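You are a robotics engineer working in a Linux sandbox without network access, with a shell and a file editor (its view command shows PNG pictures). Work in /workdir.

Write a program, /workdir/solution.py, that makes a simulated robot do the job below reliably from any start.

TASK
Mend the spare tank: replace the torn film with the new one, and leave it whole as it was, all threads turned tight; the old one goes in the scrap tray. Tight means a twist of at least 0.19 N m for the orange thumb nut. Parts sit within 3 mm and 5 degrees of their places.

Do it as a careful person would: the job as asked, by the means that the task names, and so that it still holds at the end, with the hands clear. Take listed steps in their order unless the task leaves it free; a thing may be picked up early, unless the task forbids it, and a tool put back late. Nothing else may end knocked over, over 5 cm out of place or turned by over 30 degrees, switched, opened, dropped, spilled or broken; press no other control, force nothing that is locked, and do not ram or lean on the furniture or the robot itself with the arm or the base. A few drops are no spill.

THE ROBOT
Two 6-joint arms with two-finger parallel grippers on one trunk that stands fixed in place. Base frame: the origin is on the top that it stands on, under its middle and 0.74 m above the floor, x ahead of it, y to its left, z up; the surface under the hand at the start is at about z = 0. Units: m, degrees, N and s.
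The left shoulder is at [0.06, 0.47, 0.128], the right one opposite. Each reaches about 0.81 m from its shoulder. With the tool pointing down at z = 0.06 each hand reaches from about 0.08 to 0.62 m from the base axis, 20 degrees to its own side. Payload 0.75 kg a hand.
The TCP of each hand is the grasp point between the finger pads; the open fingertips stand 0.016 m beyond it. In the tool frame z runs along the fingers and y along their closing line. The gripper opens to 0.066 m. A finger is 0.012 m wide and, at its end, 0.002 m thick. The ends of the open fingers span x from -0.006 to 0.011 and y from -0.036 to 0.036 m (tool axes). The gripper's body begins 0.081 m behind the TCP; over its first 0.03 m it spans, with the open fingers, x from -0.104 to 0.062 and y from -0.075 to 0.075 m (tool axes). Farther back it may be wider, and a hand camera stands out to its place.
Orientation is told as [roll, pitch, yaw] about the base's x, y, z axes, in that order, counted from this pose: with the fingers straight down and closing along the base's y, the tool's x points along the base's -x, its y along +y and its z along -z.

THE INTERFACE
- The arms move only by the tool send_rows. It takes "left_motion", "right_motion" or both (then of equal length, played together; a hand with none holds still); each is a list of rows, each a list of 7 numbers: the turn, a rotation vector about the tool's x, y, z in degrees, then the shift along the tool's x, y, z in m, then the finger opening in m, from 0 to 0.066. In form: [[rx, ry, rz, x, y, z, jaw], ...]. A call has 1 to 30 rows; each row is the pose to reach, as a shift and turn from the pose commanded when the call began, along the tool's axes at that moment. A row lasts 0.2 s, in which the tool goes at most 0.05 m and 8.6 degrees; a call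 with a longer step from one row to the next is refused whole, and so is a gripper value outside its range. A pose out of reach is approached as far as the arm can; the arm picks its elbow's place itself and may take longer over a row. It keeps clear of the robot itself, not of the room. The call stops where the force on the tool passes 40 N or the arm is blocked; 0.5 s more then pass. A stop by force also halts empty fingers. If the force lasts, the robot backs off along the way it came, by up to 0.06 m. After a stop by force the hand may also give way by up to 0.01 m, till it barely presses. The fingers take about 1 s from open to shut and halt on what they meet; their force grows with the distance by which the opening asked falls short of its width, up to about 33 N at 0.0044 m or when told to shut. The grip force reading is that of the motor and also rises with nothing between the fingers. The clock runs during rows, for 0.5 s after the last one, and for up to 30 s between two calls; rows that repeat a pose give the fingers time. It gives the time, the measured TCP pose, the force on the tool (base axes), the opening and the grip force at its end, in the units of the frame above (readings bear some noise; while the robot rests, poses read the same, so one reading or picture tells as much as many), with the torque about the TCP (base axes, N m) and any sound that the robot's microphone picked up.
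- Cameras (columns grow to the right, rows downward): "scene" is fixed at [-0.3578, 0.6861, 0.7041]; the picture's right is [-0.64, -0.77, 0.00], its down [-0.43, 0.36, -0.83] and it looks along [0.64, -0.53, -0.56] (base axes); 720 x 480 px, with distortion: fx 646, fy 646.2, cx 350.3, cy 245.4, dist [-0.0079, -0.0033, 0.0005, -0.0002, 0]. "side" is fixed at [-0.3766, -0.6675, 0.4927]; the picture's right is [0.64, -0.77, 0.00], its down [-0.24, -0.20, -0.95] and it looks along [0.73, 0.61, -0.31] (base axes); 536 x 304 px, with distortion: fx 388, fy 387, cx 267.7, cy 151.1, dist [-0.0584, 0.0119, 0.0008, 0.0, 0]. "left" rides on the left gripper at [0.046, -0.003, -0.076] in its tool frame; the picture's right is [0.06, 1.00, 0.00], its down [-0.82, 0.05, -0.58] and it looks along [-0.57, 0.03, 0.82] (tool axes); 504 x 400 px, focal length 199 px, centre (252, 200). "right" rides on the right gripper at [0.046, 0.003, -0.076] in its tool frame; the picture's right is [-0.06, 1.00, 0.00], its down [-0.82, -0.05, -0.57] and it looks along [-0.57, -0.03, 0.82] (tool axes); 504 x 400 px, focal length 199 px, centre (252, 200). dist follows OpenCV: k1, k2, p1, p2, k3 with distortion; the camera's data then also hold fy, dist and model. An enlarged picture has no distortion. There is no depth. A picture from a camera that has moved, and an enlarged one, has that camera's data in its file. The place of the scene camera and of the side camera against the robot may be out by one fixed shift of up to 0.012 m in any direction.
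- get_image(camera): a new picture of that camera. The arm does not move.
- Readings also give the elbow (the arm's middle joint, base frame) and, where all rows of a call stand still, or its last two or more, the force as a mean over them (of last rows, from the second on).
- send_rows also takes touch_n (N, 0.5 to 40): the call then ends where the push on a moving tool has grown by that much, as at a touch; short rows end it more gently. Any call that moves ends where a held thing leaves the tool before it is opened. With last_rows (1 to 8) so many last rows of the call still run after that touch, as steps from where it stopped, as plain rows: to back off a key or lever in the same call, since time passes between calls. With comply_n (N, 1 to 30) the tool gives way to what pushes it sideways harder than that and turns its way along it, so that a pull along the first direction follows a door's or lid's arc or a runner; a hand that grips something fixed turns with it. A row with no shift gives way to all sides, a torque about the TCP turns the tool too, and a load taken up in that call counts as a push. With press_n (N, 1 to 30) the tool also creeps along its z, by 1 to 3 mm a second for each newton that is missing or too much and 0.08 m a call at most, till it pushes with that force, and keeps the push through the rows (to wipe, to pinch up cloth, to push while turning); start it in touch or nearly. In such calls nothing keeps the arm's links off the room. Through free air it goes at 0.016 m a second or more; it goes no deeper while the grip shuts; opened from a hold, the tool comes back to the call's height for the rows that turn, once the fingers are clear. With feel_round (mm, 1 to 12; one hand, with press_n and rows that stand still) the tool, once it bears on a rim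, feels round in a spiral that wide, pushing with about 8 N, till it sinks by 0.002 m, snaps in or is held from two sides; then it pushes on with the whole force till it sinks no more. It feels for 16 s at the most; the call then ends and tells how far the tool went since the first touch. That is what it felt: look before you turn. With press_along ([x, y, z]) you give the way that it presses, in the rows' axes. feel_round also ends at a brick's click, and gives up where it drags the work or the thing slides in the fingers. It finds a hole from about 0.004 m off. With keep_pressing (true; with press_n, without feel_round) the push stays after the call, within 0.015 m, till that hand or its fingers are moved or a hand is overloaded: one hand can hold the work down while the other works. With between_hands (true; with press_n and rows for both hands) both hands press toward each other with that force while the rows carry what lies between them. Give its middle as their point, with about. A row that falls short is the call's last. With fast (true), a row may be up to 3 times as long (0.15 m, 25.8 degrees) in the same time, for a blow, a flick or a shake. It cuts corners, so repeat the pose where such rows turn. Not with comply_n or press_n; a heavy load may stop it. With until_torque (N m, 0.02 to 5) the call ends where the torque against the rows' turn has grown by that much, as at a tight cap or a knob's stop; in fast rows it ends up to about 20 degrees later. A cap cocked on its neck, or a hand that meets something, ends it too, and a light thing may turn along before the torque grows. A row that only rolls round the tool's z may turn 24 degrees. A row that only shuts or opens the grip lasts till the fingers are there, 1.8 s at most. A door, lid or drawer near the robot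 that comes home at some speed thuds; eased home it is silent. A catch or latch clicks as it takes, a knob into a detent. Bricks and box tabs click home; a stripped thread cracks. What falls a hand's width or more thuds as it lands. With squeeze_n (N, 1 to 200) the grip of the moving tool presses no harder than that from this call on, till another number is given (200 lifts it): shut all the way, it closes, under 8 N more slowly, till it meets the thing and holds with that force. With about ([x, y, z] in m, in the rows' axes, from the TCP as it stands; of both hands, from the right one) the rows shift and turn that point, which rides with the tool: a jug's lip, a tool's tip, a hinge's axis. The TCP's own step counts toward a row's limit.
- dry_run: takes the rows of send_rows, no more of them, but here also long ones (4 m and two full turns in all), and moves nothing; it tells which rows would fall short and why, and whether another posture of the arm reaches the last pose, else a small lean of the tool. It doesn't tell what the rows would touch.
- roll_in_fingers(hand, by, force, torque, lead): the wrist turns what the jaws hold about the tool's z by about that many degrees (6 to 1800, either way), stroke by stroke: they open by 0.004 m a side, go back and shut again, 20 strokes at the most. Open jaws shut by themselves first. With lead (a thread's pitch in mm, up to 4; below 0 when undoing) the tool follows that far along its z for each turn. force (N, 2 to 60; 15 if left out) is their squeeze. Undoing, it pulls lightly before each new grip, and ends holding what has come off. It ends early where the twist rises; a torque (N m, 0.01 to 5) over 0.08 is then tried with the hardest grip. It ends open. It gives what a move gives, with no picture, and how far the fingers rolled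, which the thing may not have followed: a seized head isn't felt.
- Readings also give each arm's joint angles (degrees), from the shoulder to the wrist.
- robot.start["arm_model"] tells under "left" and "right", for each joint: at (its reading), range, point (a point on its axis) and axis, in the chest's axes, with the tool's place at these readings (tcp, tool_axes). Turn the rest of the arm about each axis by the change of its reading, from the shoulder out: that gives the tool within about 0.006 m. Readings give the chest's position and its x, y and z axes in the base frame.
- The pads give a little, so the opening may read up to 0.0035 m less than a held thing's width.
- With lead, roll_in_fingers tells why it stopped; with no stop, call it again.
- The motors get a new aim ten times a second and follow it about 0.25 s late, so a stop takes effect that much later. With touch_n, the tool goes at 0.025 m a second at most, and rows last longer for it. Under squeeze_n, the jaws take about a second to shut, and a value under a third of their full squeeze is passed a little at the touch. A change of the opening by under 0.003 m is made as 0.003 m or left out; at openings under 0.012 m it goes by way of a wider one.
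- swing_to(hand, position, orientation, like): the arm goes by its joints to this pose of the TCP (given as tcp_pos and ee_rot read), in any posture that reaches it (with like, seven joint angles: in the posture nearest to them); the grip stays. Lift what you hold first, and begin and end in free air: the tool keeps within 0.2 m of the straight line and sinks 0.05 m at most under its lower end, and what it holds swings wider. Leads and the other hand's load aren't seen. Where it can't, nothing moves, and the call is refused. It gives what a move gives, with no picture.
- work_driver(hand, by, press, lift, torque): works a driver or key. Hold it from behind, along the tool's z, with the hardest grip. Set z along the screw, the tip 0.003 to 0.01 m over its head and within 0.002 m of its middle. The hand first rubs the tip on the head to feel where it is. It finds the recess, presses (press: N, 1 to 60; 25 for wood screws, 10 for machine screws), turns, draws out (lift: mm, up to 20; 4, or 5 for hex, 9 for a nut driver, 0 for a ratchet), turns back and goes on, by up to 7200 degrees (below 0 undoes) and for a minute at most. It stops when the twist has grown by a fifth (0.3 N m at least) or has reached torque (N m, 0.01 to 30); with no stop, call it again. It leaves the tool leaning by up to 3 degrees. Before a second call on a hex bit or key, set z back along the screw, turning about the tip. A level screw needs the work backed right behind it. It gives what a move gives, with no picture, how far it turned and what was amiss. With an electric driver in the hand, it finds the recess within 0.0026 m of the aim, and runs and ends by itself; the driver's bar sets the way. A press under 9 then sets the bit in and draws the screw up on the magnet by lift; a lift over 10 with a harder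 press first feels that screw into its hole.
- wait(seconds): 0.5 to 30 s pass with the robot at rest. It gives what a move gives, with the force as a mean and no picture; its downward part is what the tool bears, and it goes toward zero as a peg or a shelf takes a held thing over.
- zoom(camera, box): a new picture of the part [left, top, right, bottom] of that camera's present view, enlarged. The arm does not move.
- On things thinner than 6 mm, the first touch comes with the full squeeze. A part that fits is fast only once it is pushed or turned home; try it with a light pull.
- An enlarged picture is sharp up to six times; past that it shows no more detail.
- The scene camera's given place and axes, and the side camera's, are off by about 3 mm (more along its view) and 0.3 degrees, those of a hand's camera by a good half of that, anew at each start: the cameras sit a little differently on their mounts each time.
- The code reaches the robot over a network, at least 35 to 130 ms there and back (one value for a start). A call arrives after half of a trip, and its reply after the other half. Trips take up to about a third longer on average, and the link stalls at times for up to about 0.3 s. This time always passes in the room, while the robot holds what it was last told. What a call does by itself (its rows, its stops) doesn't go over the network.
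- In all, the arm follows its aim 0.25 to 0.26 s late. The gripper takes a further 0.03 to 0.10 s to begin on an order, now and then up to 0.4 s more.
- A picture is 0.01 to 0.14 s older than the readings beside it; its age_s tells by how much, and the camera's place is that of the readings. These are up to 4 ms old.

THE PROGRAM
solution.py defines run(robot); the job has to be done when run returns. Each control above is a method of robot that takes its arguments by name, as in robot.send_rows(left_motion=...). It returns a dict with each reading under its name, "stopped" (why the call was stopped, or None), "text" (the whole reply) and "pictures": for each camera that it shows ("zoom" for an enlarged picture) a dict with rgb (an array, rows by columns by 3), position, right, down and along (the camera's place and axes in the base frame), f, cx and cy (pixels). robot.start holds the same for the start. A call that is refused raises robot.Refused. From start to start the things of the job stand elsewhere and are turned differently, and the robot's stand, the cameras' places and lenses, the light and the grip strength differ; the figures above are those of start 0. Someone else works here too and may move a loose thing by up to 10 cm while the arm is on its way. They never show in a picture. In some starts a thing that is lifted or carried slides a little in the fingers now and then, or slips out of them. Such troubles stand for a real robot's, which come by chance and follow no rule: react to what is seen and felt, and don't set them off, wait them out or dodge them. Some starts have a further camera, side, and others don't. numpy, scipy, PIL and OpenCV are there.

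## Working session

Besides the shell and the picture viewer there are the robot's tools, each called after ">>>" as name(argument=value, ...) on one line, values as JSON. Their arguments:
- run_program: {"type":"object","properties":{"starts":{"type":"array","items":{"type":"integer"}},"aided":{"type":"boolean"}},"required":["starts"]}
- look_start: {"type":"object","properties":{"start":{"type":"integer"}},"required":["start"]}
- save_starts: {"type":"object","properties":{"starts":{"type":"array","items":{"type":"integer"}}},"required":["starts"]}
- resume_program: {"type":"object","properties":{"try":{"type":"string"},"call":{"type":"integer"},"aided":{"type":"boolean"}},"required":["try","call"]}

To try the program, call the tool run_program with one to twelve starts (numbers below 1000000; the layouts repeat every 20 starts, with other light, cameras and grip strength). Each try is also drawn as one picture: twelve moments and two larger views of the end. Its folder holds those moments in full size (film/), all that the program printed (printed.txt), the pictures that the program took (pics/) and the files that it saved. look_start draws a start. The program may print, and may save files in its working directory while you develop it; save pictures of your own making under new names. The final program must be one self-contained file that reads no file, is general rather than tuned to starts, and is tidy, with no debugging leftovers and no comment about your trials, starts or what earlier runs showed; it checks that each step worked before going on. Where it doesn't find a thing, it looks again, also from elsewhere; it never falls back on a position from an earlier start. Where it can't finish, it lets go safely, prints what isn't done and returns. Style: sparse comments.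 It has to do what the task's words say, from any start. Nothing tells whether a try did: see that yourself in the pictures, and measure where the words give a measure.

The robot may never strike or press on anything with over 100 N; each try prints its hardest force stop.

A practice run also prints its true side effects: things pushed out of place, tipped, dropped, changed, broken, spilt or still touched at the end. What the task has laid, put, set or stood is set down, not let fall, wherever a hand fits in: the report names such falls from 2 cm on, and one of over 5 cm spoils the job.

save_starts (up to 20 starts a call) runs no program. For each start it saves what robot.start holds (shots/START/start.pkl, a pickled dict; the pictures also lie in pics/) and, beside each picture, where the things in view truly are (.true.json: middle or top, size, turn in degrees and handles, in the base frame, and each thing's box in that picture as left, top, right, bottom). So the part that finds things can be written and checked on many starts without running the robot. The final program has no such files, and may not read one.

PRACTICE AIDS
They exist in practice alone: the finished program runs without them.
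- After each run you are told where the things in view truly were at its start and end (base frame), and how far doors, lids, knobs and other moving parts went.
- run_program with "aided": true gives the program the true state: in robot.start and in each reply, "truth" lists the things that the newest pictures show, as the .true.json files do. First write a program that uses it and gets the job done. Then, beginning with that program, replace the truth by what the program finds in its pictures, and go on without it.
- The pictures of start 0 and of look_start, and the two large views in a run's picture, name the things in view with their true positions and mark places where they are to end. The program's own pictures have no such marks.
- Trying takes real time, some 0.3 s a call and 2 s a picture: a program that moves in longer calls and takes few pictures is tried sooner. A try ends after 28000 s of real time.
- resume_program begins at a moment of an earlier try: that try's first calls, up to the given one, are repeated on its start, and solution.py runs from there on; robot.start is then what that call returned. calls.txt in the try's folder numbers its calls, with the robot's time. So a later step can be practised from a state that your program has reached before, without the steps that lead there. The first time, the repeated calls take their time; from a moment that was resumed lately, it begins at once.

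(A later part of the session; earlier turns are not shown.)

```bash
cd /workdir; cat dev/parts.py dev/hand.py dev/arm.py dev/room.py
```

```text
# ---------------------------------------------------------------- the things (mm; x across the tank, y along it)

OUTER, INNER = (56, 83), (41, 68)
CORNERS = [(-1, -1), (1, -1), (1, 1), (-1, 1)]


def film_shape(colour):
    shape = Shape().frame(OUTER, INNER, (0, 4), colour).box((-41, 41), (-68, 68), (1.5, 2), SHEET)
    for s in (-1, 1):
        shape.box((-15, 15), (s * 87, s * 99), (0, 20), colour, 1.5).box((-15, 15), (s * 83, s * 88), (0, 4), colour)
    return shape


OLD_FILM, NEW_FILM = film_shape(YELLOW), film_shape(GREEN)
GASKET = Shape().frame(OUTER, INNER, (0, 3), RED)
RIM = Shape().frame(OUTER, INNER, (0, 19.99), BLACK).frame(OUTER, INNER, (19.99, 20), GLOSSY, 0.004)
NUT = Shape().cylinder(0, 0, 13.3, (5, 15), ORANGE).cylinder(0, 0, 6, (0, 5), ORANGE)
NUT.cylinder(0, 0, 3.2, (-0.01, 15.01), STEEL)
PLATE = Shape().frame(OUTER, INNER, (7.99, 8), STEEL)
STOPS = Shape()
for sx, sy in CORNERS:
    PLATE.cylinder(sx * 48.5, sy * 75.5, 3, (8, 47.3), STEEL).cylinder(sx * 48.5, sy * 75.5, 2.2, (47.3, 48), STEEL)
    RIM.cylinder(sx * 48.5, sy * 75.5, 4, (20, 20.01), BLACK)
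    STOPS.box((sx * 28, sx * 72.5), (sy * 83.7, sy * 99.4), (0, 7), WHITE, 1.0)
    STOPS.box((sx * 56.7, sx * 72.5), (sy * 50, sy * 84.7), (0, 7), WHITE, 1.0)
for sx in (-1, 1):
    GASKET.box((sx * 60, sx * 72), (-15, 15), (0, 18), RED, 1.5).box((sx * 56, sx * 61), (-15, 15), (0, 3), RED)
TRAY = Shape().frame((90, 130), (86, 126), (0, 30), GREY).box((-88, 88), (-128, 128), (0, 4), GREY)
TRAY.edges = Shape().box((-90, 90), (-130, 130), (0, 30), GREY, spacing=0.004).edges
LEAFLET = Shape().box((0, 305), (-210, 210), (-2, 0), WHITE, spacing=0.005)
LEAFLET_FOOT = Shape().box((0, 30), (-210, 210), (0, 2), WHITE, spacing=0.02)
LEAFLET_SLOPE = pose(rotation=turn(y=-60.2))
KEEP_CLEAR = Shape().box((-90, 90), (-120, 120), (0, 50), OTHER, spacing=0.05)
GROUND = Shape().box((-2000, 2000), (-2000, 2000), (-10, 0), TABLE, spacing=9)
COLOURS = {OLD_FILM: YELLOW, NEW_FILM: GREEN, GASKET: RED, RIM: GLOSSY, NUT: ORANGE, TRAY: GREY}
FEWEST_EDGES = {OLD_FILM: 300, NEW_FILM: 300, GASKET: 300, RIM: 300, NUT: 70, TRAY: 170}
SYMMETRY = {OLD_FILM: (0, 180), NEW_FILM: (0, 180), NUT: range(0, 360, 45)}

# How each thing is taken: the tool's poses on it, the opening before and in the grip, and its play there (tool axes).
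Grip = namedtuple('Grip', 'holds jaw width play')
FILM_GRIP = Grip([down(0, s * 0.093, 0.022, yaw) for s in (-1, 1) for yaw in (0, 180)],
                 0.028, 0.012, (2, 0.3, 2, 2, 3, 0.7))
GRIPS = {
    OLD_FILM: FILM_GRIP,
    NEW_FILM: FILM_GRIP,
    GASKET: FILM_GRIP._replace(holds=[down(s * 0.066, 0, 0.021, yaw) for s in (-1, 1) for yaw in (-90, 90)]),
    RIM: Grip([down(sx * 0.0485, sy * 0.026, 0.021, -90 * sy) for sx, sy in CORNERS],
              0.03, 0.015, (2, 0.4, 2, 3, 3, 0.7)),
    NUT: Grip([down(0, 0, 0.019, yaw) for yaw in range(0, 360, 30)], 0.04, 0.026, (2, 0.3, 1.5, 0.7, 3, 0.1)),
}
KNOB = np.array([0, 0, 0.01])


def nut_resting(tilt):
    """A nut on the table with its top leaning toward x and its knob's middle over the origin."""
    s, c = np.sin(np.radians(tilt)), np.cos(np.radians(tilt))
    return pose((0, 0, max(0.0133 * s + 0.005 * abs(c), 0.006 * s + 0.01 * c)), turn(y=tilt)) @ pose(-KNOB)


# ---------------------------------------------------------------- the fingers as their camera sees them

# Outline of one shut finger in the tool frame: the tip's two corners, then round the blade and its knuckle.
FINGER = np.array([[8.4, -0.1, 15.5], [-1.9, -0.2, 15.5], [-26.6, 6.8, -51.7], [-38, 12, -63], [-12, 2, -75],
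                   [11, 39, -69], [29, 22, -54], [31, 18, -52], [19.2, 22.2, -35.5]]) / 1000


def finger(T, opening, side):
    return apply(T, (FINGER + (0, opening / 2, 0)) * (1, side, 1))


def hide_fingers(view, T, opening):
    for side in (-1, 1):
        polygon = np.clip(view.project(finger(T, opening, side)), -2e4, 2e4)
        cv2.fillPoly(view.hidden, [np.round(polygon).astype(np.int32)], 1)
    grow = 2 * round(view.f / 90) + 1
    view.hidden = cv2.dilate(view.hidden, np.ones((grow, grow), np.uint8))


def finger_edges(view, bodies):
    opening, T = bodies[0]
    points, normals = [], []
    for side in (-1, 1):
        corners = finger(T, opening, side)
        middle = view.project(0.35 * (corners[0] + corners[1]) + 0.15 * (corners[2] + corners[-1]))
        for a, b, start, end in ((0, 1, 0.15, 0.85), (1, 2, 0.03, 0.45), (0, -1, 0.03, 0.4)):
            line = corners[a] + (corners[b] - corners[a]) * np.linspace(start, end, 30)[:, None]
            first, last = view.project(line[[0, -1]])
            normal = unit(last - first)[::-1] * (1, -1)
            points += list(line)
            normals += [normal * np.sign(normal @ (first - middle))] * len(line)
    seen = view.shows(view.project(points), 4)
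    return np.array(points)[seen], np.array(normals)[seen], *(np.full(seen.sum(), v) for v in (BLACK, OTHER, 0))


# ---------------------------------------------------------------- the arms

JOINTS = [0, 1, 3, 4, 5, 6]
WIDE = 0.066
DEAD_BAND = np.array([0.3, 0.66, 0.36, 0.1, 0.03, 0.24])
SCATTER = np.array([0.08, 0.09, 0.12, 0.11, 0.16, 0.11])
DROOP = np.array([0, 150, 150, 0, 0, 0])


class Chain:
    """An arm's kinematics in the base frame; joint angles in degrees."""

    def __init__(self, model, chest):
        self.at = np.array(model['at'])[JOINTS]
        self.range = np.array(model['range'])[JOINTS]
        self.points = apply(chest, np.array(model['point'])[JOINTS])
        self.axes = unit(np.array(model['axis'])[JOINTS]) @ chest[:3, :3].T
        self.tool = chest @ pose(model['tcp'], Rotation.from_matrix(np.array(model['tool_axes']).T).as_matrix())

    def forward(self, q):
        T, axes, points = np.eye(4), [], []
        for R, axis, point in zip(rotmat(self.axes * (q - self.at)[:, None]), self.axes, self.points):
            axes.append(T[:3, :3] @ axis)
            points.append(apply(T, point))
            T = T @ pose(point - R @ point, R)
        T = T @ self.tool
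        return T, np.c_[np.cross(axes, T[:3, 3] - np.array(points)) * np.pi / 180, axes].T

    def inverse(self, goal, q):
        q = np.array(q, float)
        for _ in range(40):
            T, J = self.forward(q)
            error = np.r_[goal[:3, 3] - T[:3, 3], rotvec(goal[:3, :3] @ T[:3, :3].T)]
            step = np.linalg.lstsq(J, error, rcond=None)[0]
            q += step / max(1.0, np.abs(step).max() / 15)
            if np.abs(step).max() < 1e-3:
                break
        return q


class Arm:
    """One arm. Each joint droops, and trails its command by a dead band, which every motion here takes up first.

    A Kalman filter follows what is left of the joints' sag and the commanded pose, which cannot be read.
    """

    def __init__(self, robot, side):
        self.robot, self.side = robot, side
        start = robot.start
        chest = pose(start['chest position'], Rotation.from_matrix(np.array(start['chest axes']).T).as_matrix())
        self.chain = Chain(start['arm_model'][side], chest)
        self.bias, self.cov = np.eye(4), np.diag([25.0] * 3 + [9.0] * 3)
        self.held, self.hold, self.calibrated = None, np.eye(4), False
        self.sag, self.way, self.filter = np.zeros(6), np.zeros(6), np.eye(12) * 0.05
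        self.read(start)
        self.anchor(self.aim(self.q), 0.004, 0.7)
        self.jaw = min(self.opening, WIDE)
        self.sign = sign = 1 if side == 'left' else -1
        axes = [[0.0595 * sign, 0.9982, 0], [-0.8165, 0.0487 * sign, -0.575], [-0.574, 0.034 * sign, 0.818]]
        self.mount = pose((0.046, -0.003 * sign, -0.076), Rotation.from_matrix(np.transpose(axes)).as_matrix())

    @property
    def T(self):
        """Where the tool is: its readings, with the offset that its camera last found."""
        return self.offset(self.raw, self.bias)

    def offset(self, T, bias):
        """The pose shifted and turned on the spot by a bias, which swings round with the shoulder."""
        H = flat(0, 0, 0, self.heading(T))
        bias = H @ bias @ inv(H)
        return pose(T[:3, 3] + bias[:3, 3], bias[:3, :3] @ T[:3, :3])

    def read(self, reply):
        self.raw = pose(reply[self.side + '_tcp_pos'], turn(*reply[self.side + '_ee_rot']) @ DOWN)
        self.q = self.chain.inverse(self.raw, np.array(reply[self.side + '_joint angles'])[JOINTS])
        self.opening = reply[self.side + '_opening']
        self.torque = reply[self.side + '_wrist_torque'][2]
        if self.held:
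            self.held.T = self.T @ self.hold

    def correct(self, motion):
        T, H = motion @ self.T, flat(0, 0, 0, self.heading(self.raw))
        self.bias = inv(H) @ pose(T[:3, 3] - self.raw[:3, 3], T[:3, :3] @ self.raw[:3, :3].T) @ H
        if self.held:
            self.held.T = T @ self.hold

    def heading(self, T):
        x, y = T[:2, 3] - self.chain.points[0, :2]
        return np.degrees(np.arctan2(y, x))

    def twist(self, T):
        """The wrist's turn from the middle of its range."""
        return wrap(tool_yaw(T) - self.heading(T))

    def spare(self, T):
        """How far the pose is from the ends of the arm's reach (m) and of the wrist's bend and turn."""
        shoulder, elbow, wrist = self.chain.points[[1, 2, 4]]
        out = apply(T @ inv(self.chain.tool), wrist) - shoulder
        upper, fore, span, level = norm(elbow - shoulder), norm(wrist - elbow), norm(out), norm(out[:2])
        corner = np.arccos(np.clip((fore ** 2 + span ** 2 - upper ** 2) / (2 * fore * span), -1, 1))
        slope = np.arctan2(out[2], level) - corner
        bend = np.degrees(np.arccos(np.clip(np.r_[unit(out[:2]) * np.cos(slope), np.sin(slope)] @ T[:3, 2], -1, 1)))
        near, twist = min(level, norm(T[:2, 3] - shoulder[:2])), abs(self.twist(T))
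        return min(upper + fore - span, near - 0.16, (bend - 25) / 300, (122 - bend) / 300, (172 - twist) / 1000)

    def swing(self, A, B):
        """The change of yaw from A to B, the way that the wrist can go."""
        return self.heading(B) + self.twist(B) - self.heading(A) - self.twist(A)

    def blend(self, A, B, share):
        spin = self.swing(A, B)
        lean = rotvec(A[:3, :3].T @ turn(z=-spin) @ B[:3, :3])
        return pose(A[:3, 3] + (B - A)[:3, 3] * share, turn(z=spin * share) @ A[:3, :3] @ rotmat(lean * share))

    def between(self, A, B, step, angle=5.5):
        """Poses from A (left out) to B that slow down at the end."""
        turning = abs(self.swing(A, B)) + np.degrees(norm((B - A)[:3, 2]))
        steps = np.r_[np.ones(int(max(norm((B - A)[:3, 3]) / step, turning / angle) + 0.1)), 0.55, 0.25, 0.1]
        return [self.blend(A, B, share) for share in np.cumsum(steps) / steps.sum()]

    def joints(self, T, near):
        return self.chain.inverse(self.offset(T, pose(-self.bias[:3, 3], self.bias[:3, :3].T)), near)

    def aim(self, q):
        return self.chain.forward(q + self.way * DEAD_BAND + DROOP * self.chain.forward(q)[1][2] + self.sag)[0]

    def anchor(self, command, metres, degrees):
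        self.command = command
        self.filter = block_diag(self.filter[:6, :6], np.eye(3) * metres ** 2, np.eye(3) * degrees ** 2)

    def learn(self, wanted, travel):
        change = np.eye(12)
        change[6:9, 9:] = np.radians(np.cross(travel, np.eye(3)))
        P = change @ self.filter @ change.T + np.diag([0.002 + 0.05 * norm(travel)] * 6 + [0] * 6)
        H = np.c_[-np.eye(6), np.linalg.inv(self.chain.forward(self.q)[1])]
        gain = P @ H.T @ np.linalg.inv(H @ P @ H.T + np.diag(SCATTER ** 2 + (self.way == 0)))
        x = gain @ np.clip(self.q - wanted, -2, 2)
        self.sag, self.filter = self.sag + x[:6], P - gain @ H @ P
        self.command = pose(self.command[:3, 3] + x[6:9], rotmat(x[9:]) @ self.command[:3, :3])

    def send(self, rows, **options):
        """Play rows, each a pose relative to the commanded one and an opening; gives why they were stopped."""
        before, self.jaw = self.raw, rows[-1][1]
        numbers = [[float(v) for v in (*rotvec(T[:3, :3]), *T[:3, 3], jaw)] for T, jaw in rows]
        reply = self.robot.send_rows(**{self.side + '_motion': numbers}, **options)
        self.read(reply)
        travel, turned = norm(self.raw[:3, 3] - before[:3, 3]), abs(wrap(tool_yaw(self.raw) - tool_yaw(before)))
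        leaned = norm(self.raw[:3, 2] - before[:3, 2]) ** 2
        self.cov = self.cov + np.diag([0.02 + 40 * travel + 0.01 * turned + 40 * leaned] * 3
                                      + [2 * travel + 0.002 * turned + 4 * leaned] * 3)
        stopped = reply['stopped'] or ('out of reach' if 'out of reach' in reply['text'] else None)
        if stopped:
            self.anchor(self.aim(self.q), 0.004, 0.7)
        else:
            self.command = self.command @ pose(numbers[-1][3:6], rotmat(numbers[-1][:3]))
        return stopped

    def follow(self, path, jaw=None, free=True, **options):
        """Go through the poses, one a row; gives why the motion was stopped, or None."""
        jaw = self.jaw if jaw is None else jaw
        for first in range(0, len(path), 30):
            origin, q, last, rows = self.command, self.q, self.q.copy(), []
            for T in path[first:first + 30]:
                q = self.joints(T, q)
                moves = np.abs(q - last) > 0.03
                self.way[moves], last[moves] = np.sign(q - last)[moves], q[moves]
                rows.append((inv(origin) @ self.aim(q), jaw))
            stopped = self.send(rows, **options)
            if stopped:
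                return stopped
            if free and first + 30 >= len(path):
                self.learn(q, self.command[:3, 3] - origin[:3, 3])
        return None

    def move(self, goal, jaw=None, step=0.03, **options):
        return self.follow(self.between(self.T, goal, step), jaw, **options)

    def miss(self, goal):
        """How far the tool is from the goal; a degree counts as 0.002 m."""
        return max(norm(goal[:3, 3] - self.T[:3, 3]), 0.002 * norm(rotvec(goal[:3, :3].T @ self.T[:3, :3])))

    def settle(self, goal, within, jaw=None, step=0.03):
        """Move through free air until the readings agree with the goal."""
        for _ in range(4):
            stopped = self.move(goal, jaw, step)
            if stopped or self.miss(goal) < within:
                return stopped
        return None

    def grip(self, jaw):
        return self.send([(np.eye(4), jaw)] * 2)

    def spin(self, start, steps, pace=23.5, **options):
        """Wrist turns from a pose, anticlockwise as seen from above: [(degrees, opening), ...]."""
        self.way[:] = 0
        origin = inv(self.command) @ self.aim(self.joints(start, self.q))
        rows, at, jaw = [], 0.0, None
        for by, opening in steps:
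            n = int(np.ceil(abs(by) / pace))
            rows += [(origin @ flat(0, 0, 0, -at - by * k / n), opening) for k in range(opening == jaw, n + 1)]
            at, jaw = at + by, opening
        return self.send(rows, **options)

    def picture(self, box=None):
        if box is None:
            view = View(self.robot.get_image(camera=self.side)['pictures'][self.side])
        else:
            view = View(self.robot.zoom(camera=self.side, box=[int(v) for v in box])['pictures']['zoom'])
        camera = self.T @ self.mount
        view.eye, view.axes = camera[:3, 3], camera[:3, :3].T
        return view

    def look(self, box=None):
        view = self.picture(box)
        hide_fingers(view, self.T, self.opening)
        return view

    def calibrate(self):
        """Find how the camera sits on its mount, from the open fingertips in its picture."""
        fingers = Part('fingers', self.opening, self.T, (3, 3, 3, 0.2, 0.2, 0.2))
        fit = Fit([self.picture((140, 110, 364, 288))], [fingers], (5, 3, 1, 1), edges=finger_edges)
        self.calibrated = fit.share(fingers) > 0.7
        if self.calibrated:
            self.mount = inv(self.T) @ inv(fit.motion(0)) @ self.T @ self.mount


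class Camera:
    """A fixed camera, whose given place is corrected against the tank."""
    held = None

    def __init__(self, robot, name):
        self.robot, self.name, self.motion = robot, name, np.eye(4)
        self.first = View(robot.start['pictures'][name])
        self.T, self.cov = pose(self.first.eye), np.diag([100.0] * 3 + [0.16] * 3)

    def correct(self, motion):
        self.motion = motion @ self.motion

    def look(self):
        view = View(self.robot.get_image(camera=self.name)['pictures'][self.name])
        view.move(self.motion)
        return view


# ---------------------------------------------------------------- room to move


def ring(low, high, z):
    """Points round a level rectangle."""
    xs, ys = (np.linspace(a, b, 2 + int((b - a) / 0.025)) for a, b in zip(low[:2], high[:2]))
    return np.array([(x, y, z) for x in xs for y in ys if x in xs[[0, -1]] or y in ys[[0, -1]]])


BODY = np.vstack([ring((-x0, -y), (x1, y), z) for x0, x1, y, z in (
    (0.03, 0.03, 0.056, -0.05), (0.025, 0.025, 0.075, -0.07), (0, 0.062, 0.013, -0.065), (0, 0.062, 0.013, -0.1),
    (0.104, 0, 0.032, -0.09), (0.104, 0, 0.032, -0.13), (0.035, 0.035, 0.035, -0.2))])
GRIPPER = np.vstack([BODY, ring((-0.007, -0.022), (0.011, 0.022), 0.016)])


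def blades(opening):
    """Points on the ends of both fingers."""
    return np.array([(x, side * (opening / 2 + y), 0.016 - h) for h in (0, 0.008, 0.016, 0.028) for side in (-1, 1)
                     for x in np.linspace(-0.003 - 0.37 * h, 0.009 + 0.21 * h, 4) for y in (0, 0.002 + 0.42 * h)])


# The robot's own camera pole and arm bases, as capsules: two ends and a radius.
CAPSULES = [((0.004, 0, 0.09), (-0.18, 0, 0.6), 0.019),
            ((0, 0, 0), (0, 0, 0.075), 0.036), ((0, 0, 0), (0, 0, 0.025), 0.055),
            ((0.06, 0.47, 0), (0.06, 0.47, 0.15), 0.07), ((0.06, -0.47, 0), (0.06, -0.47, 0.15), 0.07)]
PLAN = level_grid((0.3, 0.0), (0.55, 0.75))


class Room:
    """What stands higher than the hands travel, and where the table is bare."""

    def __init__(self):
        self.leaflet, self.wall = None, np.inf
        self.bare = np.zeros(PLAN.shape[:2], np.uint8)

    def add_table(self, view):
        bare = np.uint8(cv2.blur(view.colour_at(PLAN, TABLE), (3, 3)) > 0.5)
        self.bare |= cv2.erode(bare, np.ones((3, 3), np.uint8))

    def on_table(self, shape, T):
        """Whether bare table has been seen round a thing."""
        around = np.linalg.norm(PLAN[..., :2] - T[:2, 3], axis=2) < norm(shape.bounds()[1][:2]) + 0.1
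        return self.bare[around].sum() > 100

    def clearance(self, poses, load=None):
        """For each pose, how near (m) the gripper and its load (a shape and its pose in the tool) come to anything."""
        points = GRIPPER
        if load:
            low, high = load[0].bounds()
            points = np.vstack([points, apply(load[1], ring(low, high, 0)), apply(load[1], ring(low, high, high[2]))])
        poses = np.asarray(poses)
        P = np.einsum('mij,nj->mni', poses[:, :3, :3], points) + poses[:, None, :3, 3]
        gaps = [self.wall - P[..., 0]]
        for a, b, radius in CAPSULES:
            along, Q = np.subtract(b, a), P - a
            share = np.clip(Q @ along / (along @ along), 0, 1)
            gaps.append(np.linalg.norm(Q - share[..., None] * along, axis=-1) - radius)
        if self.leaflet:
            Q, (low, high) = apply(inv(self.leaflet.T), P), LEAFLET.bounds()
            top = apply(self.leaflet.T, high)[2]
            gaps.append(np.max([Q[..., 2], np.abs(Q[..., 1]) - high[1], P[..., 2] - top], axis=0))
        return np.min(gaps, axis=(0, 2))

    def ease(self, arm, poses, load=None):
        """The least margin (m) that these poses leave, in room and in reach."""
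        return min(self.clearance(poses, load).min(), *(arm.spare(T) for T in poses))

    def route(self, arm, goal):
        """The poses to pass on a short, clear way to the goal; None if there is none."""
        load, start = arm.held and (arm.held.shape, arm.hold), arm.T
        wanted = min(0.03, self.clearance([start, goal], load).min() - 0.002)
        reach = min(0.01, arm.spare(start), arm.spare(goal)) - 0.005
        ways = [[goal]]
        for share in (0.5, 0.0, 1.0):
            half = arm.blend(start, goal, share)
            for dx, dy in np.mgrid[-0.24:0.25:0.04, -0.24:0.25:0.04].reshape(2, -1).T:
                via = pose((start[:3, 3] + goal[:3, 3]) / 2 + (dx, dy, 0), half[:3, :3])
                ways.append([via, goal])
        ways += [[raised(start, h - start[2, 3]), raised(goal, h - goal[2, 3]), goal] for h in (0.2, 0.3)]
        ways.sort(key=lambda way: np.linalg.norm(np.diff([T[:3, 3] for T in [start] + way], axis=0), axis=1).sum()
                  + 0.01 * len(way))
        best, margin = None, min(0.005, wanted)
        for way in ways:
            poses = [T for A, B in zip([start] + way, way) for T in arm.between(A, B, 0.02, 10)]
            if all(arm.spare(T) > reach for T in poses):
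                gap = self.clearance(poses, load).min()
                if gap >= wanted:
                    return way
                if gap > margin:
                    best, margin = way, gap
        return best

    def places(self, shape, taken, margin):
        """Points on the bare table with room for the shape, beside the (shape, pose) bodies that have theirs."""
        bare = self.bare.copy()
        for other, T in taken:
            corners = (apply(T, ring(*other.bounds(), 0))[:, :2] - PLAN[0, 0, :2]) / CELL
            cv2.fillConvexPoly(bare, cv2.convexHull(np.int32(np.round(corners))), 0)
        size = 2 * np.int32((shape.bounds()[1][1::-1] + margin) / CELL) + 1
        return PLAN[::2, ::2][cv2.erode(bare, np.ones(size, np.uint8), borderValue=0)[::2, ::2] > 0]
```

```bash
cd /workdir; cat dev/bench.py; cat dev/debug.py
```

```text
# ---------------------------------------------------------------- seeing and getting about

HOVER, EMPTY, SURE = 0.092, 0.007, 0.46
SEATED = (0.7, 0.7, 0.1, 0.05, 0.05, 0.4)
LYING = (4, 4, 0.5, 0.3, 0.3, 3)
STUDS = np.array([(sx * 0.0485, sy * 0.0755, 0.0) for sx, sy in CORNERS])


def hover(T):
    return T @ pose((0, 0, max(0.04, HOVER - T[2, 3]) / T[2, 2]))


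def best_fits(view, part, guesses, doubt, reaches, around=()):
    """How well the part's edges fit the picture from each first guess, with its pose there; the best first."""
    found = []
    for T in guesses:
        trial = Part(part.name, part.shape, T, doubt)
        fit = Fit([view], [trial, *around], reaches)
        found.append((fit.count(trial) / max(FEWEST_EDGES[part.shape], fit.expected[0] + 8), fit.motion(0) @ T))
    return sorted(found, key=SCORE, reverse=True)


def frame_pose(view, part, guesses):
    """The likeness and the pose of a film, the gasket or the rim, which may lie aslant."""
    doubt, reaches = (10, 10, 10, 6, 6, 4), (20, 12, 8, 4, 2, 1)
    best = best_fits(view, part, guesses, doubt, reaches)[0]
    if best[0] < 0.85:
        leans = [pose(rotation=turn(x=x, y=y)) for x, y in ((-14, 0), (14, 0), (0, -18), (0, 18))]
        leaned = [T @ lean for T in guesses for lean in leans]
        best = max(best, *best_fits(view, part, leaned, doubt, reaches), key=SCORE)
        nudged = [best[1] @ flat(x, y) for x, y in product((0, -0.012, 0.012), repeat=2)]
        best = max(best, *best_fits(view, part, nudged, doubt, reaches[2:]), key=SCORE)
    return best


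def register(view, arm, parts, standing, fixed):
    """Fit the parts to a hand's picture, after a search for the standing ones; if these are fixed, the hand is off."""
    firsts = [{}]
    if standing:
        distance, doubt = norm(view.eye - standing[0].T[:3, 3]), np.sqrt(np.diag(arm.cov + standing[0].cov))
        span = min(0.045, 2.5 * np.hypot(doubt[:2].max() / 1000, np.radians(doubt[3:5].max()) * distance))
        if span > 0.004:
            motion = search(view, parts, standing, span, max(0.002, span / 12), np.arange(-3, 4) * min(3.0, doubt[5]))
            firsts.append({arm if fixed else standing[0]: motion})
    reaches = (6, 4, 2, 1, 1) if firsts[1:] or arm.held else (3, 2, 1, 1)
    fit = max((Fit([view], parts, reaches, arm, first) for first in firsts), key=Fit.count)
    if arm.held and fit.share(arm.held) < 0.55:
        fit = max(fit, Fit([view], parts, (20, 12) + reaches, arm), key=Fit.count)
    if standing and not fixed and fit.share(*standing) < 0.7:
        found = fit.motion(parts.index(standing[0]))
        nudged = [{standing[0]: pose(turn(z=angle) @ (0.004, 0, 0)) @ found} for angle in range(0, 360, 60)]
        fit = max(fit, *(Fit([view], parts, (3, 2, 1, 1), arm, first) for first in nudged), key=Fit.count)
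    return fit


class Failure(Exception):
    """A step could not be done."""


class Bench:
    """The things and where they are; the stops that hold the tank are the landmark for all cameras."""

    def __init__(self, robot):
        self.arms = [Arm(robot, 'left'), Arm(robot, 'right')]
        self.cameras = [Camera(robot, name) for name in ('scene', 'side') if name in robot.start['pictures']]
        self.room, self.ready = Room(), []
        self.stops = Part('stops', STOPS, np.eye(4))
        self.plate = Part('plate', PLATE, np.eye(4), (0.5, 0.5, 0.02, 0.02, 0.02, 0.3))
        self.old = Part('torn film', OLD_FILM, flat(0, 0, 0.008), SEATED)
        self.gasket = Part('gasket', GASKET, flat(0, 0, 0.012), SEATED)
        self.rim = Part('rim', RIM, flat(0, 0, 0.015), SEATED)
        self.nuts = [Part('nut', NUT, flat(x, y, 0.035), (0.5, 0.5, 0.2, 0.1, 0.1, 0.1)) for x, y, _ in STUDS]
        self.new, self.tray = Part('new film', NEW_FILM, np.eye(4)), Part('tray', TRAY, np.eye(4))
        self.tank = [self.stops, self.plate, self.old, self.gasket, self.rim, *self.nuts]
        self.table, self.loose = Part('table', GROUND, np.eye(4)), []

    def nearest(self, T):
        return min(self.arms, key=lambda arm: norm(T[:2, 3] - arm.chain.points[0, :2]))

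    def check(self, arm, stopped):
        if arm.held and arm.opening < EMPTY:
            raise Failure(f'the {arm.held.name} slipped out of the fingers')
        if stopped:
            raise Failure(f'the {arm.side} arm was stopped: {stopped}')

    def rise(self, arm):
        by = HOVER - arm.T[2, 3]
        if arm.held:
            by = max(by, HOVER - 0.022 - arm.held.lowest())
        if by > 0.01:
            self.check(arm, arm.move(raised(arm.T, by), step=0.015))

    def travel(self, arm, goal, jaw=None):
        self.rise(arm)
        way = self.room.route(arm, goal)
        if not way:
            raise Failure(f'the {arm.side} arm has no clear way')
        for T in way:
            self.check(arm, arm.move(T, jaw))

    def park(self, arm):
        goal = down(0.2, arm.sign * 0.35, 0.23)
        if arm.miss(goal) > 0.03:
            self.travel(arm, goal)

    def use(self, arm):
        """Clear the other arm away; a hand's first look is at the tank, which shows how far its readings are off."""
        self.park(self.arms[arm is self.arms[0]])
        if arm not in self.ready:
            self.ready.append(arm)
            for height in (0.2, 0.13):
                self.travel(arm, self.stops.T @ down(0.01, arm.sign * 0.07, height), WIDE)
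                if not self.sight(arm, *self.tank):
                    raise Failure(f'the {arm.side} hand does not see the tank')
            if not arm.calibrated:
                arm.calibrate()

    def sight(self, arm, *sought, box=None, least=0.33):
        """Look with the hand's camera and fit all that it should see; tells whether the sought things show there."""
        view, standing = arm.look(box), [p for p in sought if p is not arm.held]
        loose = [p for p in self.loose if p in sought or p is arm.held or norm((p.T - sought[0].T)[:3, 3]) < 0.08]
        if arm.held:
            axes = block_diag(arm.T[:3, :3], arm.T[:3, :3])
            arm.held.cov = axes @ np.diag(np.square(GRIPS[arm.held.shape].play)) @ axes.T
        at_tank = bool(standing) and standing[0] in self.tank
        fit = register(view, arm, self.tank + loose, standing, at_tank)
        # The glossy rim shows some edges wherever it is laid, so it proves nothing.
        marks = [p for p in self.tank if p is not self.rim]
        if fit.share(*marks) < 0.15 and at_tank:
            arm.cov = arm.cov + np.diag([200, 200, 16, 1, 1, 4])
            fit = register(view, arm, self.tank + loose, self.tank, True)
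            if fit.share(*marks) < 0.25:
                return False
        elif fit.share(*marks) < 0.15 and fit.count(*self.tank):
            fit = register(view, arm, loose, standing, False)
        seen = fit.count(*sought) >= 20 and fit.share(*sought) > (0.42 if fit.count(*sought) < 100 else least)
        if seen:
            fit.accept()
        return seen

    def lookouts(self, near):
        """Pictures from above the table, the nearest to the given pose first."""
        poses = [down(x, y, 0.29) for x in (0.36, 0.2) for y in (-0.45, -0.2, 0.2, 0.45)]
        poses += [down(0.06, s * 0.24, 0.29, -s * 90) for s in (-1, 1)] + [down(0.44, s * 0.35, 0.27) for s in (-1, 1)]
        for T in sorted(poses, key=lambda T: norm((T - near)[:2, 3])):
            arm = self.nearest(T)
            if not any(a.held for a in self.arms) and self.room.ease(arm, [T]) > 0.01 and self.room.route(arm, T):
                self.park(self.arms[arm is self.arms[0]])
                self.travel(arm, T, WIDE)
                view = arm.look()
                self.room.add_table(view)
                yield view

    def survey(self):
        """Find the tank, the leaflet and the bare table."""
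        for arm in self.arms:
            x, y, z = arm.T[:3, 3]
            self.check(arm, arm.move(down(min(x, 0.2), y, max(z, 0.25))))
            self.park(arm)
            arm.calibrate()
        views = {camera: [camera.first, camera.look()] for camera in self.cameras}
        fixed = [view for pair in views.values() for view in pair]
        bodies = [(p.shape, p.T) for p in self.tank]
        for view in chain(fixed, self.lookouts(flat(0.25, 0))):
            score, T = spot([view], bodies, [ORANGE, RED, YELLOW], (0.25, 0), (0.3, 0.35), range(-30, 31, 6), 1)[0]
            if score > 0.42:
                break
        else:
            raise Failure('the tank was not found')
        arm = self.nearest(T)
        self.shift(T)
        arm.cov[:2, :2], arm.cov[5, 5] = np.eye(2) * 300, 16
        self.use(arm)
        back = flat(*(arm.raw - arm.T)[:2, 3])
        self.shift(back)
        arm.correct(back)
        for camera, pair in views.items():
            first = {camera: search(pair[0], self.tank, self.tank, 0.04, 0.003)}
            fit = Fit(pair[:1], self.tank, (8, 4, 3), camera, first)
            if fit.share(*self.tank) > 0.4:
                camera.correct(inv(fit.motion(-1)))
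                for view in pair:
                    view.move(camera.motion)
        for view in fixed:
            self.room.add_table(view)
        self.find_leaflet(fixed)

    def shift(self, motion):
        for part in self.tank:
            part.T = motion @ part.T

    def disturb(self):
        """Allow for the play of the tank in its stops and of its layers on the studs."""
        for part in self.tank[1:]:
            part.loosen((0.6, 0.6, 0, 0, 0, 0.4))

    def find_leaflet(self, views):
        foot, more = [(LEAFLET_FOOT, np.eye(4))], self.lookouts(self.stops.T @ flat(0.2, 0))
        for _ in range(4):
            score, T = spot(views, foot, [WHITE], (0.4, 0), (0.25, 0.3), range(-20, 21, 2), 1, True)[0]
            trials = [Part('leaflet', LEAFLET, T @ flat(0, dy) @ LEAFLET_SLOPE, (15, 25, 0.1, 0.1, 0.1, 3))
                      for dy in (0, -0.04, 0.04, -0.08, 0.08)]
            fit = max((Fit(views, [trial], (25, 12, 6, 3)) for trial in trials), key=lambda fit: fit.matched[0])
            if score > 0.15 and fit.share(*fit.parts) > 0.35:
                leaflet = fit.parts[0]
                leaflet.T = fit.motion(0) @ leaflet.T
                self.room.leaflet = leaflet
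                table_end = PLAN[0, :, 0][self.room.bare.sum(0) > 25].max(initial=0)
                self.room.wall = max(leaflet.T[0, 3] + 0.2, table_end + 0.01)
                return
            views = views + list(islice(more, 2))

    def others(self, part):
        return [p for p in self.tank + self.loose if p is not part]

    def candidates(self, view, part, near, within, floors=(0.0,)):
        """Places in the picture that may be the part, the likeliest first: [(likeness, pose), ...]."""
        for thing in (self.room.leaflet, *(arm.held for arm in self.arms)):
            if thing:
                view.hide(thing.shape, thing.T)
        body, colour = [(part.shape, np.eye(4))], COLOURS[part.shape]
        if part.shape is NUT:
            for twin in self.others(part):
                if twin.shape is NUT:
                    view.hide(NUT, twin.T)
            return [(score, T) for score, T in spot([view], body, [colour], near, within, [0]) if score > 0.25]
        if part is self.tray:
            view.hide(KEEP_CLEAR, self.stops.T)
        found = []
        for floor in floors:
            for score, T in spot([view], body, [colour], near, within, range(-90, 90, 6), 2, colour >= BLACK, floor):
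                if score > 0.17:
                    likeness, T = best_fits(view, part, [T], (10, 10, 5, 2, 2, 4), (25, 15, 8, 4, 2))[0]
                    found.append((likeness * min(1, 2 * score), T))
        return sorted(found, key=SCORE, reverse=True)

    def find(self, part):
        """Look for a loose thing, in the fixed cameras and then from above, and make sure of it from close by."""
        known = part in self.loose
        if known and self.confirm(part, part.T):
            return
        at_hand = [camera.look() for camera in self.cameras] + [arm.look() for arm in self.arms]
        tried = []
        for views in chain([at_hand], ([view] for view in self.lookouts(part.T))):
            found = [c for view in views for c in self.candidates(view, part, (0.25, 0), (0.4, 0.68))
                     if self.room.on_table(part.shape, c[1])]
            found.sort(key=lambda c: known * norm((c[1] - part.T)[:2, 3]) - c[0])
            for likeness, T in found[:3]:
                if likeness > 0.2 and sum(norm((T - other)[:2, 3]) < 0.04 for other in tried) < 1 + (likeness > 0.5):
                    tried.append(T)
                    if self.confirm(part, T):
                        self.loose += [part] * (not known)
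                        return
        raise Failure(f'the {part.name} was not found')

    def go_over(self, T, height, about_face):
        """Bring a hand's camera over a place, with the least turn or facing the other way; gives that arm, or None."""
        arm = next((arm for arm in self.arms if arm.held), self.nearest(T))
        load = arm.held and (arm.held.shape, arm.hold)
        yaws = [yaw_of(T), yaw_of(T) + 180]
        yaws.sort(key=lambda yaw: abs(wrap(yaw - tool_yaw(arm.T))), reverse=about_face)
        for back, yaw, z in product((0.04 if load else 0.012, 0.08), yaws + [yaw + 90 for yaw in yaws], (height, 0.29)):
            goal = down(*T[:2, 3], z, yaw) @ flat(back, 0)
            if self.room.ease(arm, [goal], load) > 0.015:
                self.use(arm)
                if self.room.route(arm, goal):
                    self.travel(arm, goal, None if load else WIDE)
                    return arm
        return None

    def confirm(self, part, T):
        """Look from above for the part near a pose, and take its pose in all six ways from there."""
        nut, height = part.shape is NUT, 0.27 if part is self.tray else 0.22
        floors = (0.0,) if part is self.tray or part not in self.loose else (0.0, 0.022, 0.045)
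        likeness = 0.0
        for _ in range(3):
            arm = self.go_over(T, height, bool(0 < likeness < SURE))
            if not arm:
                break
            if norm((T - self.stops.T)[:2, 3]) < 0.22:
                self.sight(arm, *self.tank)
            view, before = arm.look(), T
            if not arm.held:
                self.room.add_table(view)
            found = self.candidates(view, part, T[:2, 3], (0.14, 0.14), floors)
            if not found:
                return False
            T = found[0][1]
            if nut and height > 0.2:
                T, height = flat(*self.nut_guesses(view, part, T)[0][:2, 3]), 0.115
                continue
            if nut:
                middle = np.clip(view.project(apply(T, KNOB)), 42, view.size - 43)
                likeness, T = self.nut_pose(arm.look(np.r_[middle - 42, middle + 42]), part, T)
            elif part is self.tray:
                guesses = [T @ flat(x, y) for x, y in product((0, -0.02, 0.02), repeat=2)]
                likeness, T = best_fits(view, part, guesses, (10, 10, 3, 1, 1, 4), (15, 8, 4, 2))[0]
            else:
                likeness, T = frame_pose(view, part, [T for _, T in found[:2]])
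            if likeness > 0.7 or norm((T - before)[:2, 3]) < 0.02 and not 0.25 < likeness < SURE:
                break
        if likeness > SURE:
            part.set(T @ flat(0, 0, 0, 180 * (abs(wrap(yaw_of(T) - yaw_of(part.T))) > 90)), (3, 3, 3, 2, 2, 2))
        return likeness > SURE

    def nut_guesses(self, view, nut, T):
        """The ways in which a nut can rest on whatever lies in its line of sight."""
        ray = apply(T, KNOB) - view.eye
        bodies = [(p.shape, p.T) for p in self.others(nut) + [self.table]]
        guesses = []
        for tilt, step in ((0, 360), (180, 360), (34, 45), (90, 20)):
            eye = view.eye - apply(nut_resting(tilt), KNOB)
            foot = eye + cast(eye, ray[None], bodies)[0][0] * ray
            guesses += [flat(*foot, yaw) @ nut_resting(tilt) for yaw in range(0, 360, step)]
        return guesses

    def nut_pose(self, view, nut, T):
        """The likeness and the pose of a nut in a close-up."""
        orange = colour_scores(view.smooth)[..., ORANGE]
        pixels, knob = np.indices(orange.shape)[::-1].transpose(1, 2, 0), apply(T, KNOB)
        middle, depth = view.project(knob), view.depth(knob)
        for _ in range(4):
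            weight = orange * (np.linalg.norm(pixels - middle, axis=2) < 0.018 * view.f / depth) + 1e-9
            middle = (pixels * weight[..., None]).sum((0, 1)) / weight.sum()
        guesses = self.nut_guesses(view, nut, pose(view.eye + depth * view.rays(middle) - KNOB))
        found = best_fits(view, nut, guesses, (5, 5, 4, 6, 6, 15), (5, 3, 2))
        around = [Part(p.name, p.shape, p.T) for p in self.others(nut) if norm((p.T - T)[:2, 3]) < 0.13]
        likeness, T = best_fits(view, nut, [T for _, T in found[:5]], (3, 3, 2, 4, 4, 10), (2, 2, 1, 1), around)[0]
        return likeness * all(norm((p.T - T)[:3, 3]) > 0.018 for p in around if p.shape is NUT), T


# ======== development hooks ========
import re, pickle, os, time, traceback, inspect
np.set_printoptions(precision=4, suppress=True, linewidth=170)
_LOG = []
_state = dict(n=0, fits=0, t=0, truth={})
def L(*a):
    with open('log.txt', 'a') as f: print(re.sub(r' +', ' ', ' '.join(map(str, ('[%d %.0fs]' % (_state['n'], _state['t']), *a)))).replace('[ ', '[').replace(', ', ' '), file=f)
def P6(T): return '(%.1f %.1f %.1f|%.1f %.1f %.1f)' % (*(T[:3, 3] * 1000), *Rotation.from_matrix(T[:3, :3] if T[2, 2] > 0 else T[:3, :3] @ DOWN).as_euler('xyz', degrees=True))
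def draw(view, bodies, s=1.5, edges=None):
    im = cv2.resize(np.clip(view.rgb * 1.2, 0, 255).astype(np.uint8)[..., ::-1], None, fx=s, fy=s, interpolation=cv2.INTER_CUBIC)
    cs, _ = cv2.findContours(cv2.resize(view.hidden, None, fx=s, fy=s, interpolation=cv2.INTER_NEAREST), cv2.RETR_LIST, cv2.CHAIN_APPROX_NONE)
    cv2.drawContours(im, cs, -1, (255, 255, 0), 1)
    if not bodies: return im
    P, N, a, b, o = (edges or outline)(view, bodies)
    if len(P) == 0: return im
    px = view.project(P); tol = max(1, .4e-3 * view.f / np.median(view.depth(P))); seen, q = find_edges(view, P, N, a, b, round(2 * tol))
    for p, e, qq in zip(px, seen, q):
        cv2.circle(im, tuple(((p + .5) * s * 16 - 8).astype(int)), 16, (0, 255, 0) if qq > .25 and norm(p - e) < tol else (255, 0, 255), -1, cv2.LINE_AA, 4)
    return im
_Fit = Fit
_FITS = []
_view_init = View.__init__
def _vi(self, picture): _view_init(self, picture); self.call = _state['n']
View.__init__ = _vi
class Fit(_Fit):
    def __init__(self, views, parts, *a, **kw):
        _Fit.__init__(self, views, parts, *a, **kw)
        if 'edges' not in kw and getattr(views[0], 'call', None):
            v = views[0]; names = {id(s): n for n, s in globals().items() if isinstance(s, Shape)}
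            _FITS.append(dict(call=v.call, eye=v.eye, axes=v.axes, hidden=cv2.imencode('.png', v.hidden)[1], parts=[(p.name, names[id(p.shape)], p.T.copy(), p.cov.copy(), h) for p, h in zip(self.parts, self.held)], arm=self.arm and (self.arm.T, self.arm.cov), reaches=a[0], first={self.movers.index(k): M for k, M in (a[2] if len(a) > 2 else {}).items()}, x=self.x, matched=self.matched, expected=self.expected, who=inspect.stack(0)[1].function))
        _state['fits'] += 1
        who = '<'.join(f.function for f in inspect.stack(0)[1:3])
        name = 'f%04d_%03d' % (_state['n'], _state['fits'])
        L('fit', name, who, ' '.join('%s %d/%d' % (p.name[:4], m, e) + (' ' + P6(self.motion(i) @ p.T) if e and (np.abs(self.x[i]).max() > .25 or self.held[i]) else '') for i, (p, m, e) in enumerate(zip(self.parts, self.matched, self.expected)) if e), 'arm', self.x[-1].round(2) if self.arm else '')
        if DRAW and not (who.endswith("nut_pose") and len(a[0]) == 3):
            ims = [draw(v, [(p.shape, self.apparent(i) @ p.T) for i, p in enumerate(self.parts)], edges=kw.get('edges')) for v in views]
            h = max(i.shape[0] for i in ims)
            cv2.imwrite(name + '.jpg', np.hstack([cv2.copyMakeBorder(i, 0, h - i.shape[0], 0, 0, cv2.BORDER_CONSTANT) for i in ims]), [cv2.IMWRITE_JPEG_QUALITY, 85])
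DRAW = False
def _enc(o):
    out = {k: v for k, v in o.items() if k != 'pictures'}
    out['pictures'] = {c: dict(p, rgb=cv2.imencode('.png', p['rgb'])[1]) for c, p in o.get('pictures', {}).items()}
    return out
def _dec(o):
    return dict(o, pictures={c: dict(p, rgb=cv2.imdecode(p['rgb'], 1)) for c, p in o['pictures'].items()})
def _truth(o):
    new = {}
    for t in o.get('truth') or []: new.setdefault(t['name'], []).append(t)
    for n, ts in new.items():
        text = ' '.join('(%.0f %.0f %.0f y%.0f t%.0f)' % (*(np.array(t['centre']) * 1000), t['yaw'], t['tilt']) for t in ts if 'centre' in t)
        if text != _state['truth'].get(n, (0, 0))[1]: L('   TRUTH', n, text)
        _state['truth'][n] = ts, text
class _Spy:
    def __init__(self, robot):
        self._r = robot; self.start = robot.start; self.Refused = robot.Refused; self._old = []
        if RESUME:
            old, start = pickle.load(open('/workdir/runs/%s/log.pkl' % RESUME[0], 'rb'))
            self._old = old[:RESUME[1]]; self.start = _dec(start)
            if len(RESUME) > 2:
                _LOG.extend(self._old); _state['n'] = len(self._old)
                self.start = dict(self.start, **{k: v for k, v in robot.start.items() if k.startswith(('left', 'right', 'truth'))})
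    def __getattr__(self, name):
        def call(**kw):
            global DRAW
            _state['n'] += 1
            DRAW = _state['n'] >= len(self._old) or DRAW_ALL
            if _state['n'] <= len(self._old):
                oname, okw, o = self._old[_state['n'] - 1]
                assert oname == name and ('left_motion' in kw) == ('left_motion' in okw), ('replay diverged', _state['n'], name, oname)
                o = _dec(o); kw = okw
            else:
                try: o = getattr(self._r, name)(**kw)
                except self._r.Refused as e:
                    L('REFUSED', name, str(e)[:300], kw); raise
            _state['t'] = o.get('time_s', _state['t'])
            _LOG.append((name, kw, _enc(o)))
            if name not in ('get_image', 'zoom'):
                side = kw.get('hand') or ('left' if 'left_motion' in kw else 'right')
                extra = [l for l in o['text'].split('\n') if not l.startswith(('left', 'right', 'chest', 'time_s'))]
                opts = {k: v for k, v in kw.items() if not k.endswith('_motion') and k != 'hand'}
                if side + '_tcp_pos' in o:
                    L(name[:4], side[0], len(kw.get(side + '_motion', [])), opts or '', (np.array(o[side + '_tcp_pos']) * 1000).round(1), o[side + '_ee_rot'], 'F', o[side + '_ft_force'], 'Tz', o[side + '_wrist_torque'][2], 'op %.1f' % (o[side + '_opening'] * 1000), o[side + '_grip_force'], (o["stopped"] or "")[8:17].replace("in ", "STOP "), " | ".join(e[:200] for e in extra if not e.startswith("stopped")), (o["stopped"] or "").split(": ")[-1][:0 if "as was asked" in (o["stopped"] or "") else 90], '<'.join([f.function for f in inspect.stack(0)[2:7] if f.function not in ('follow', 'move')][:2]))
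                else: L(name, o['text'][:300])
            _truth(o)
            return o
        return call
def truth(name): return _state['truth'][name][0]
_run = run
def run(robot):
    spy = _Spy(robot)
    _truth(spy.start)
    t0 = time.time(); __import__("warnings").simplefilter("ignore")
    try: _run(spy)
    except Exception:
        L(traceback.format_exc()); print(traceback.format_exc().strip().split('\n')[-1][:200])
    finally:
        L('real time %.0f, cpu %.0f' % (time.time() - t0, time.process_time()))
        pickle.dump((_LOG, _enc(spy.start)), open('log.pkl', 'wb')); pickle.dump(_FITS, open('fits.pkl', 'wb'))
DRAW_ALL = False
```

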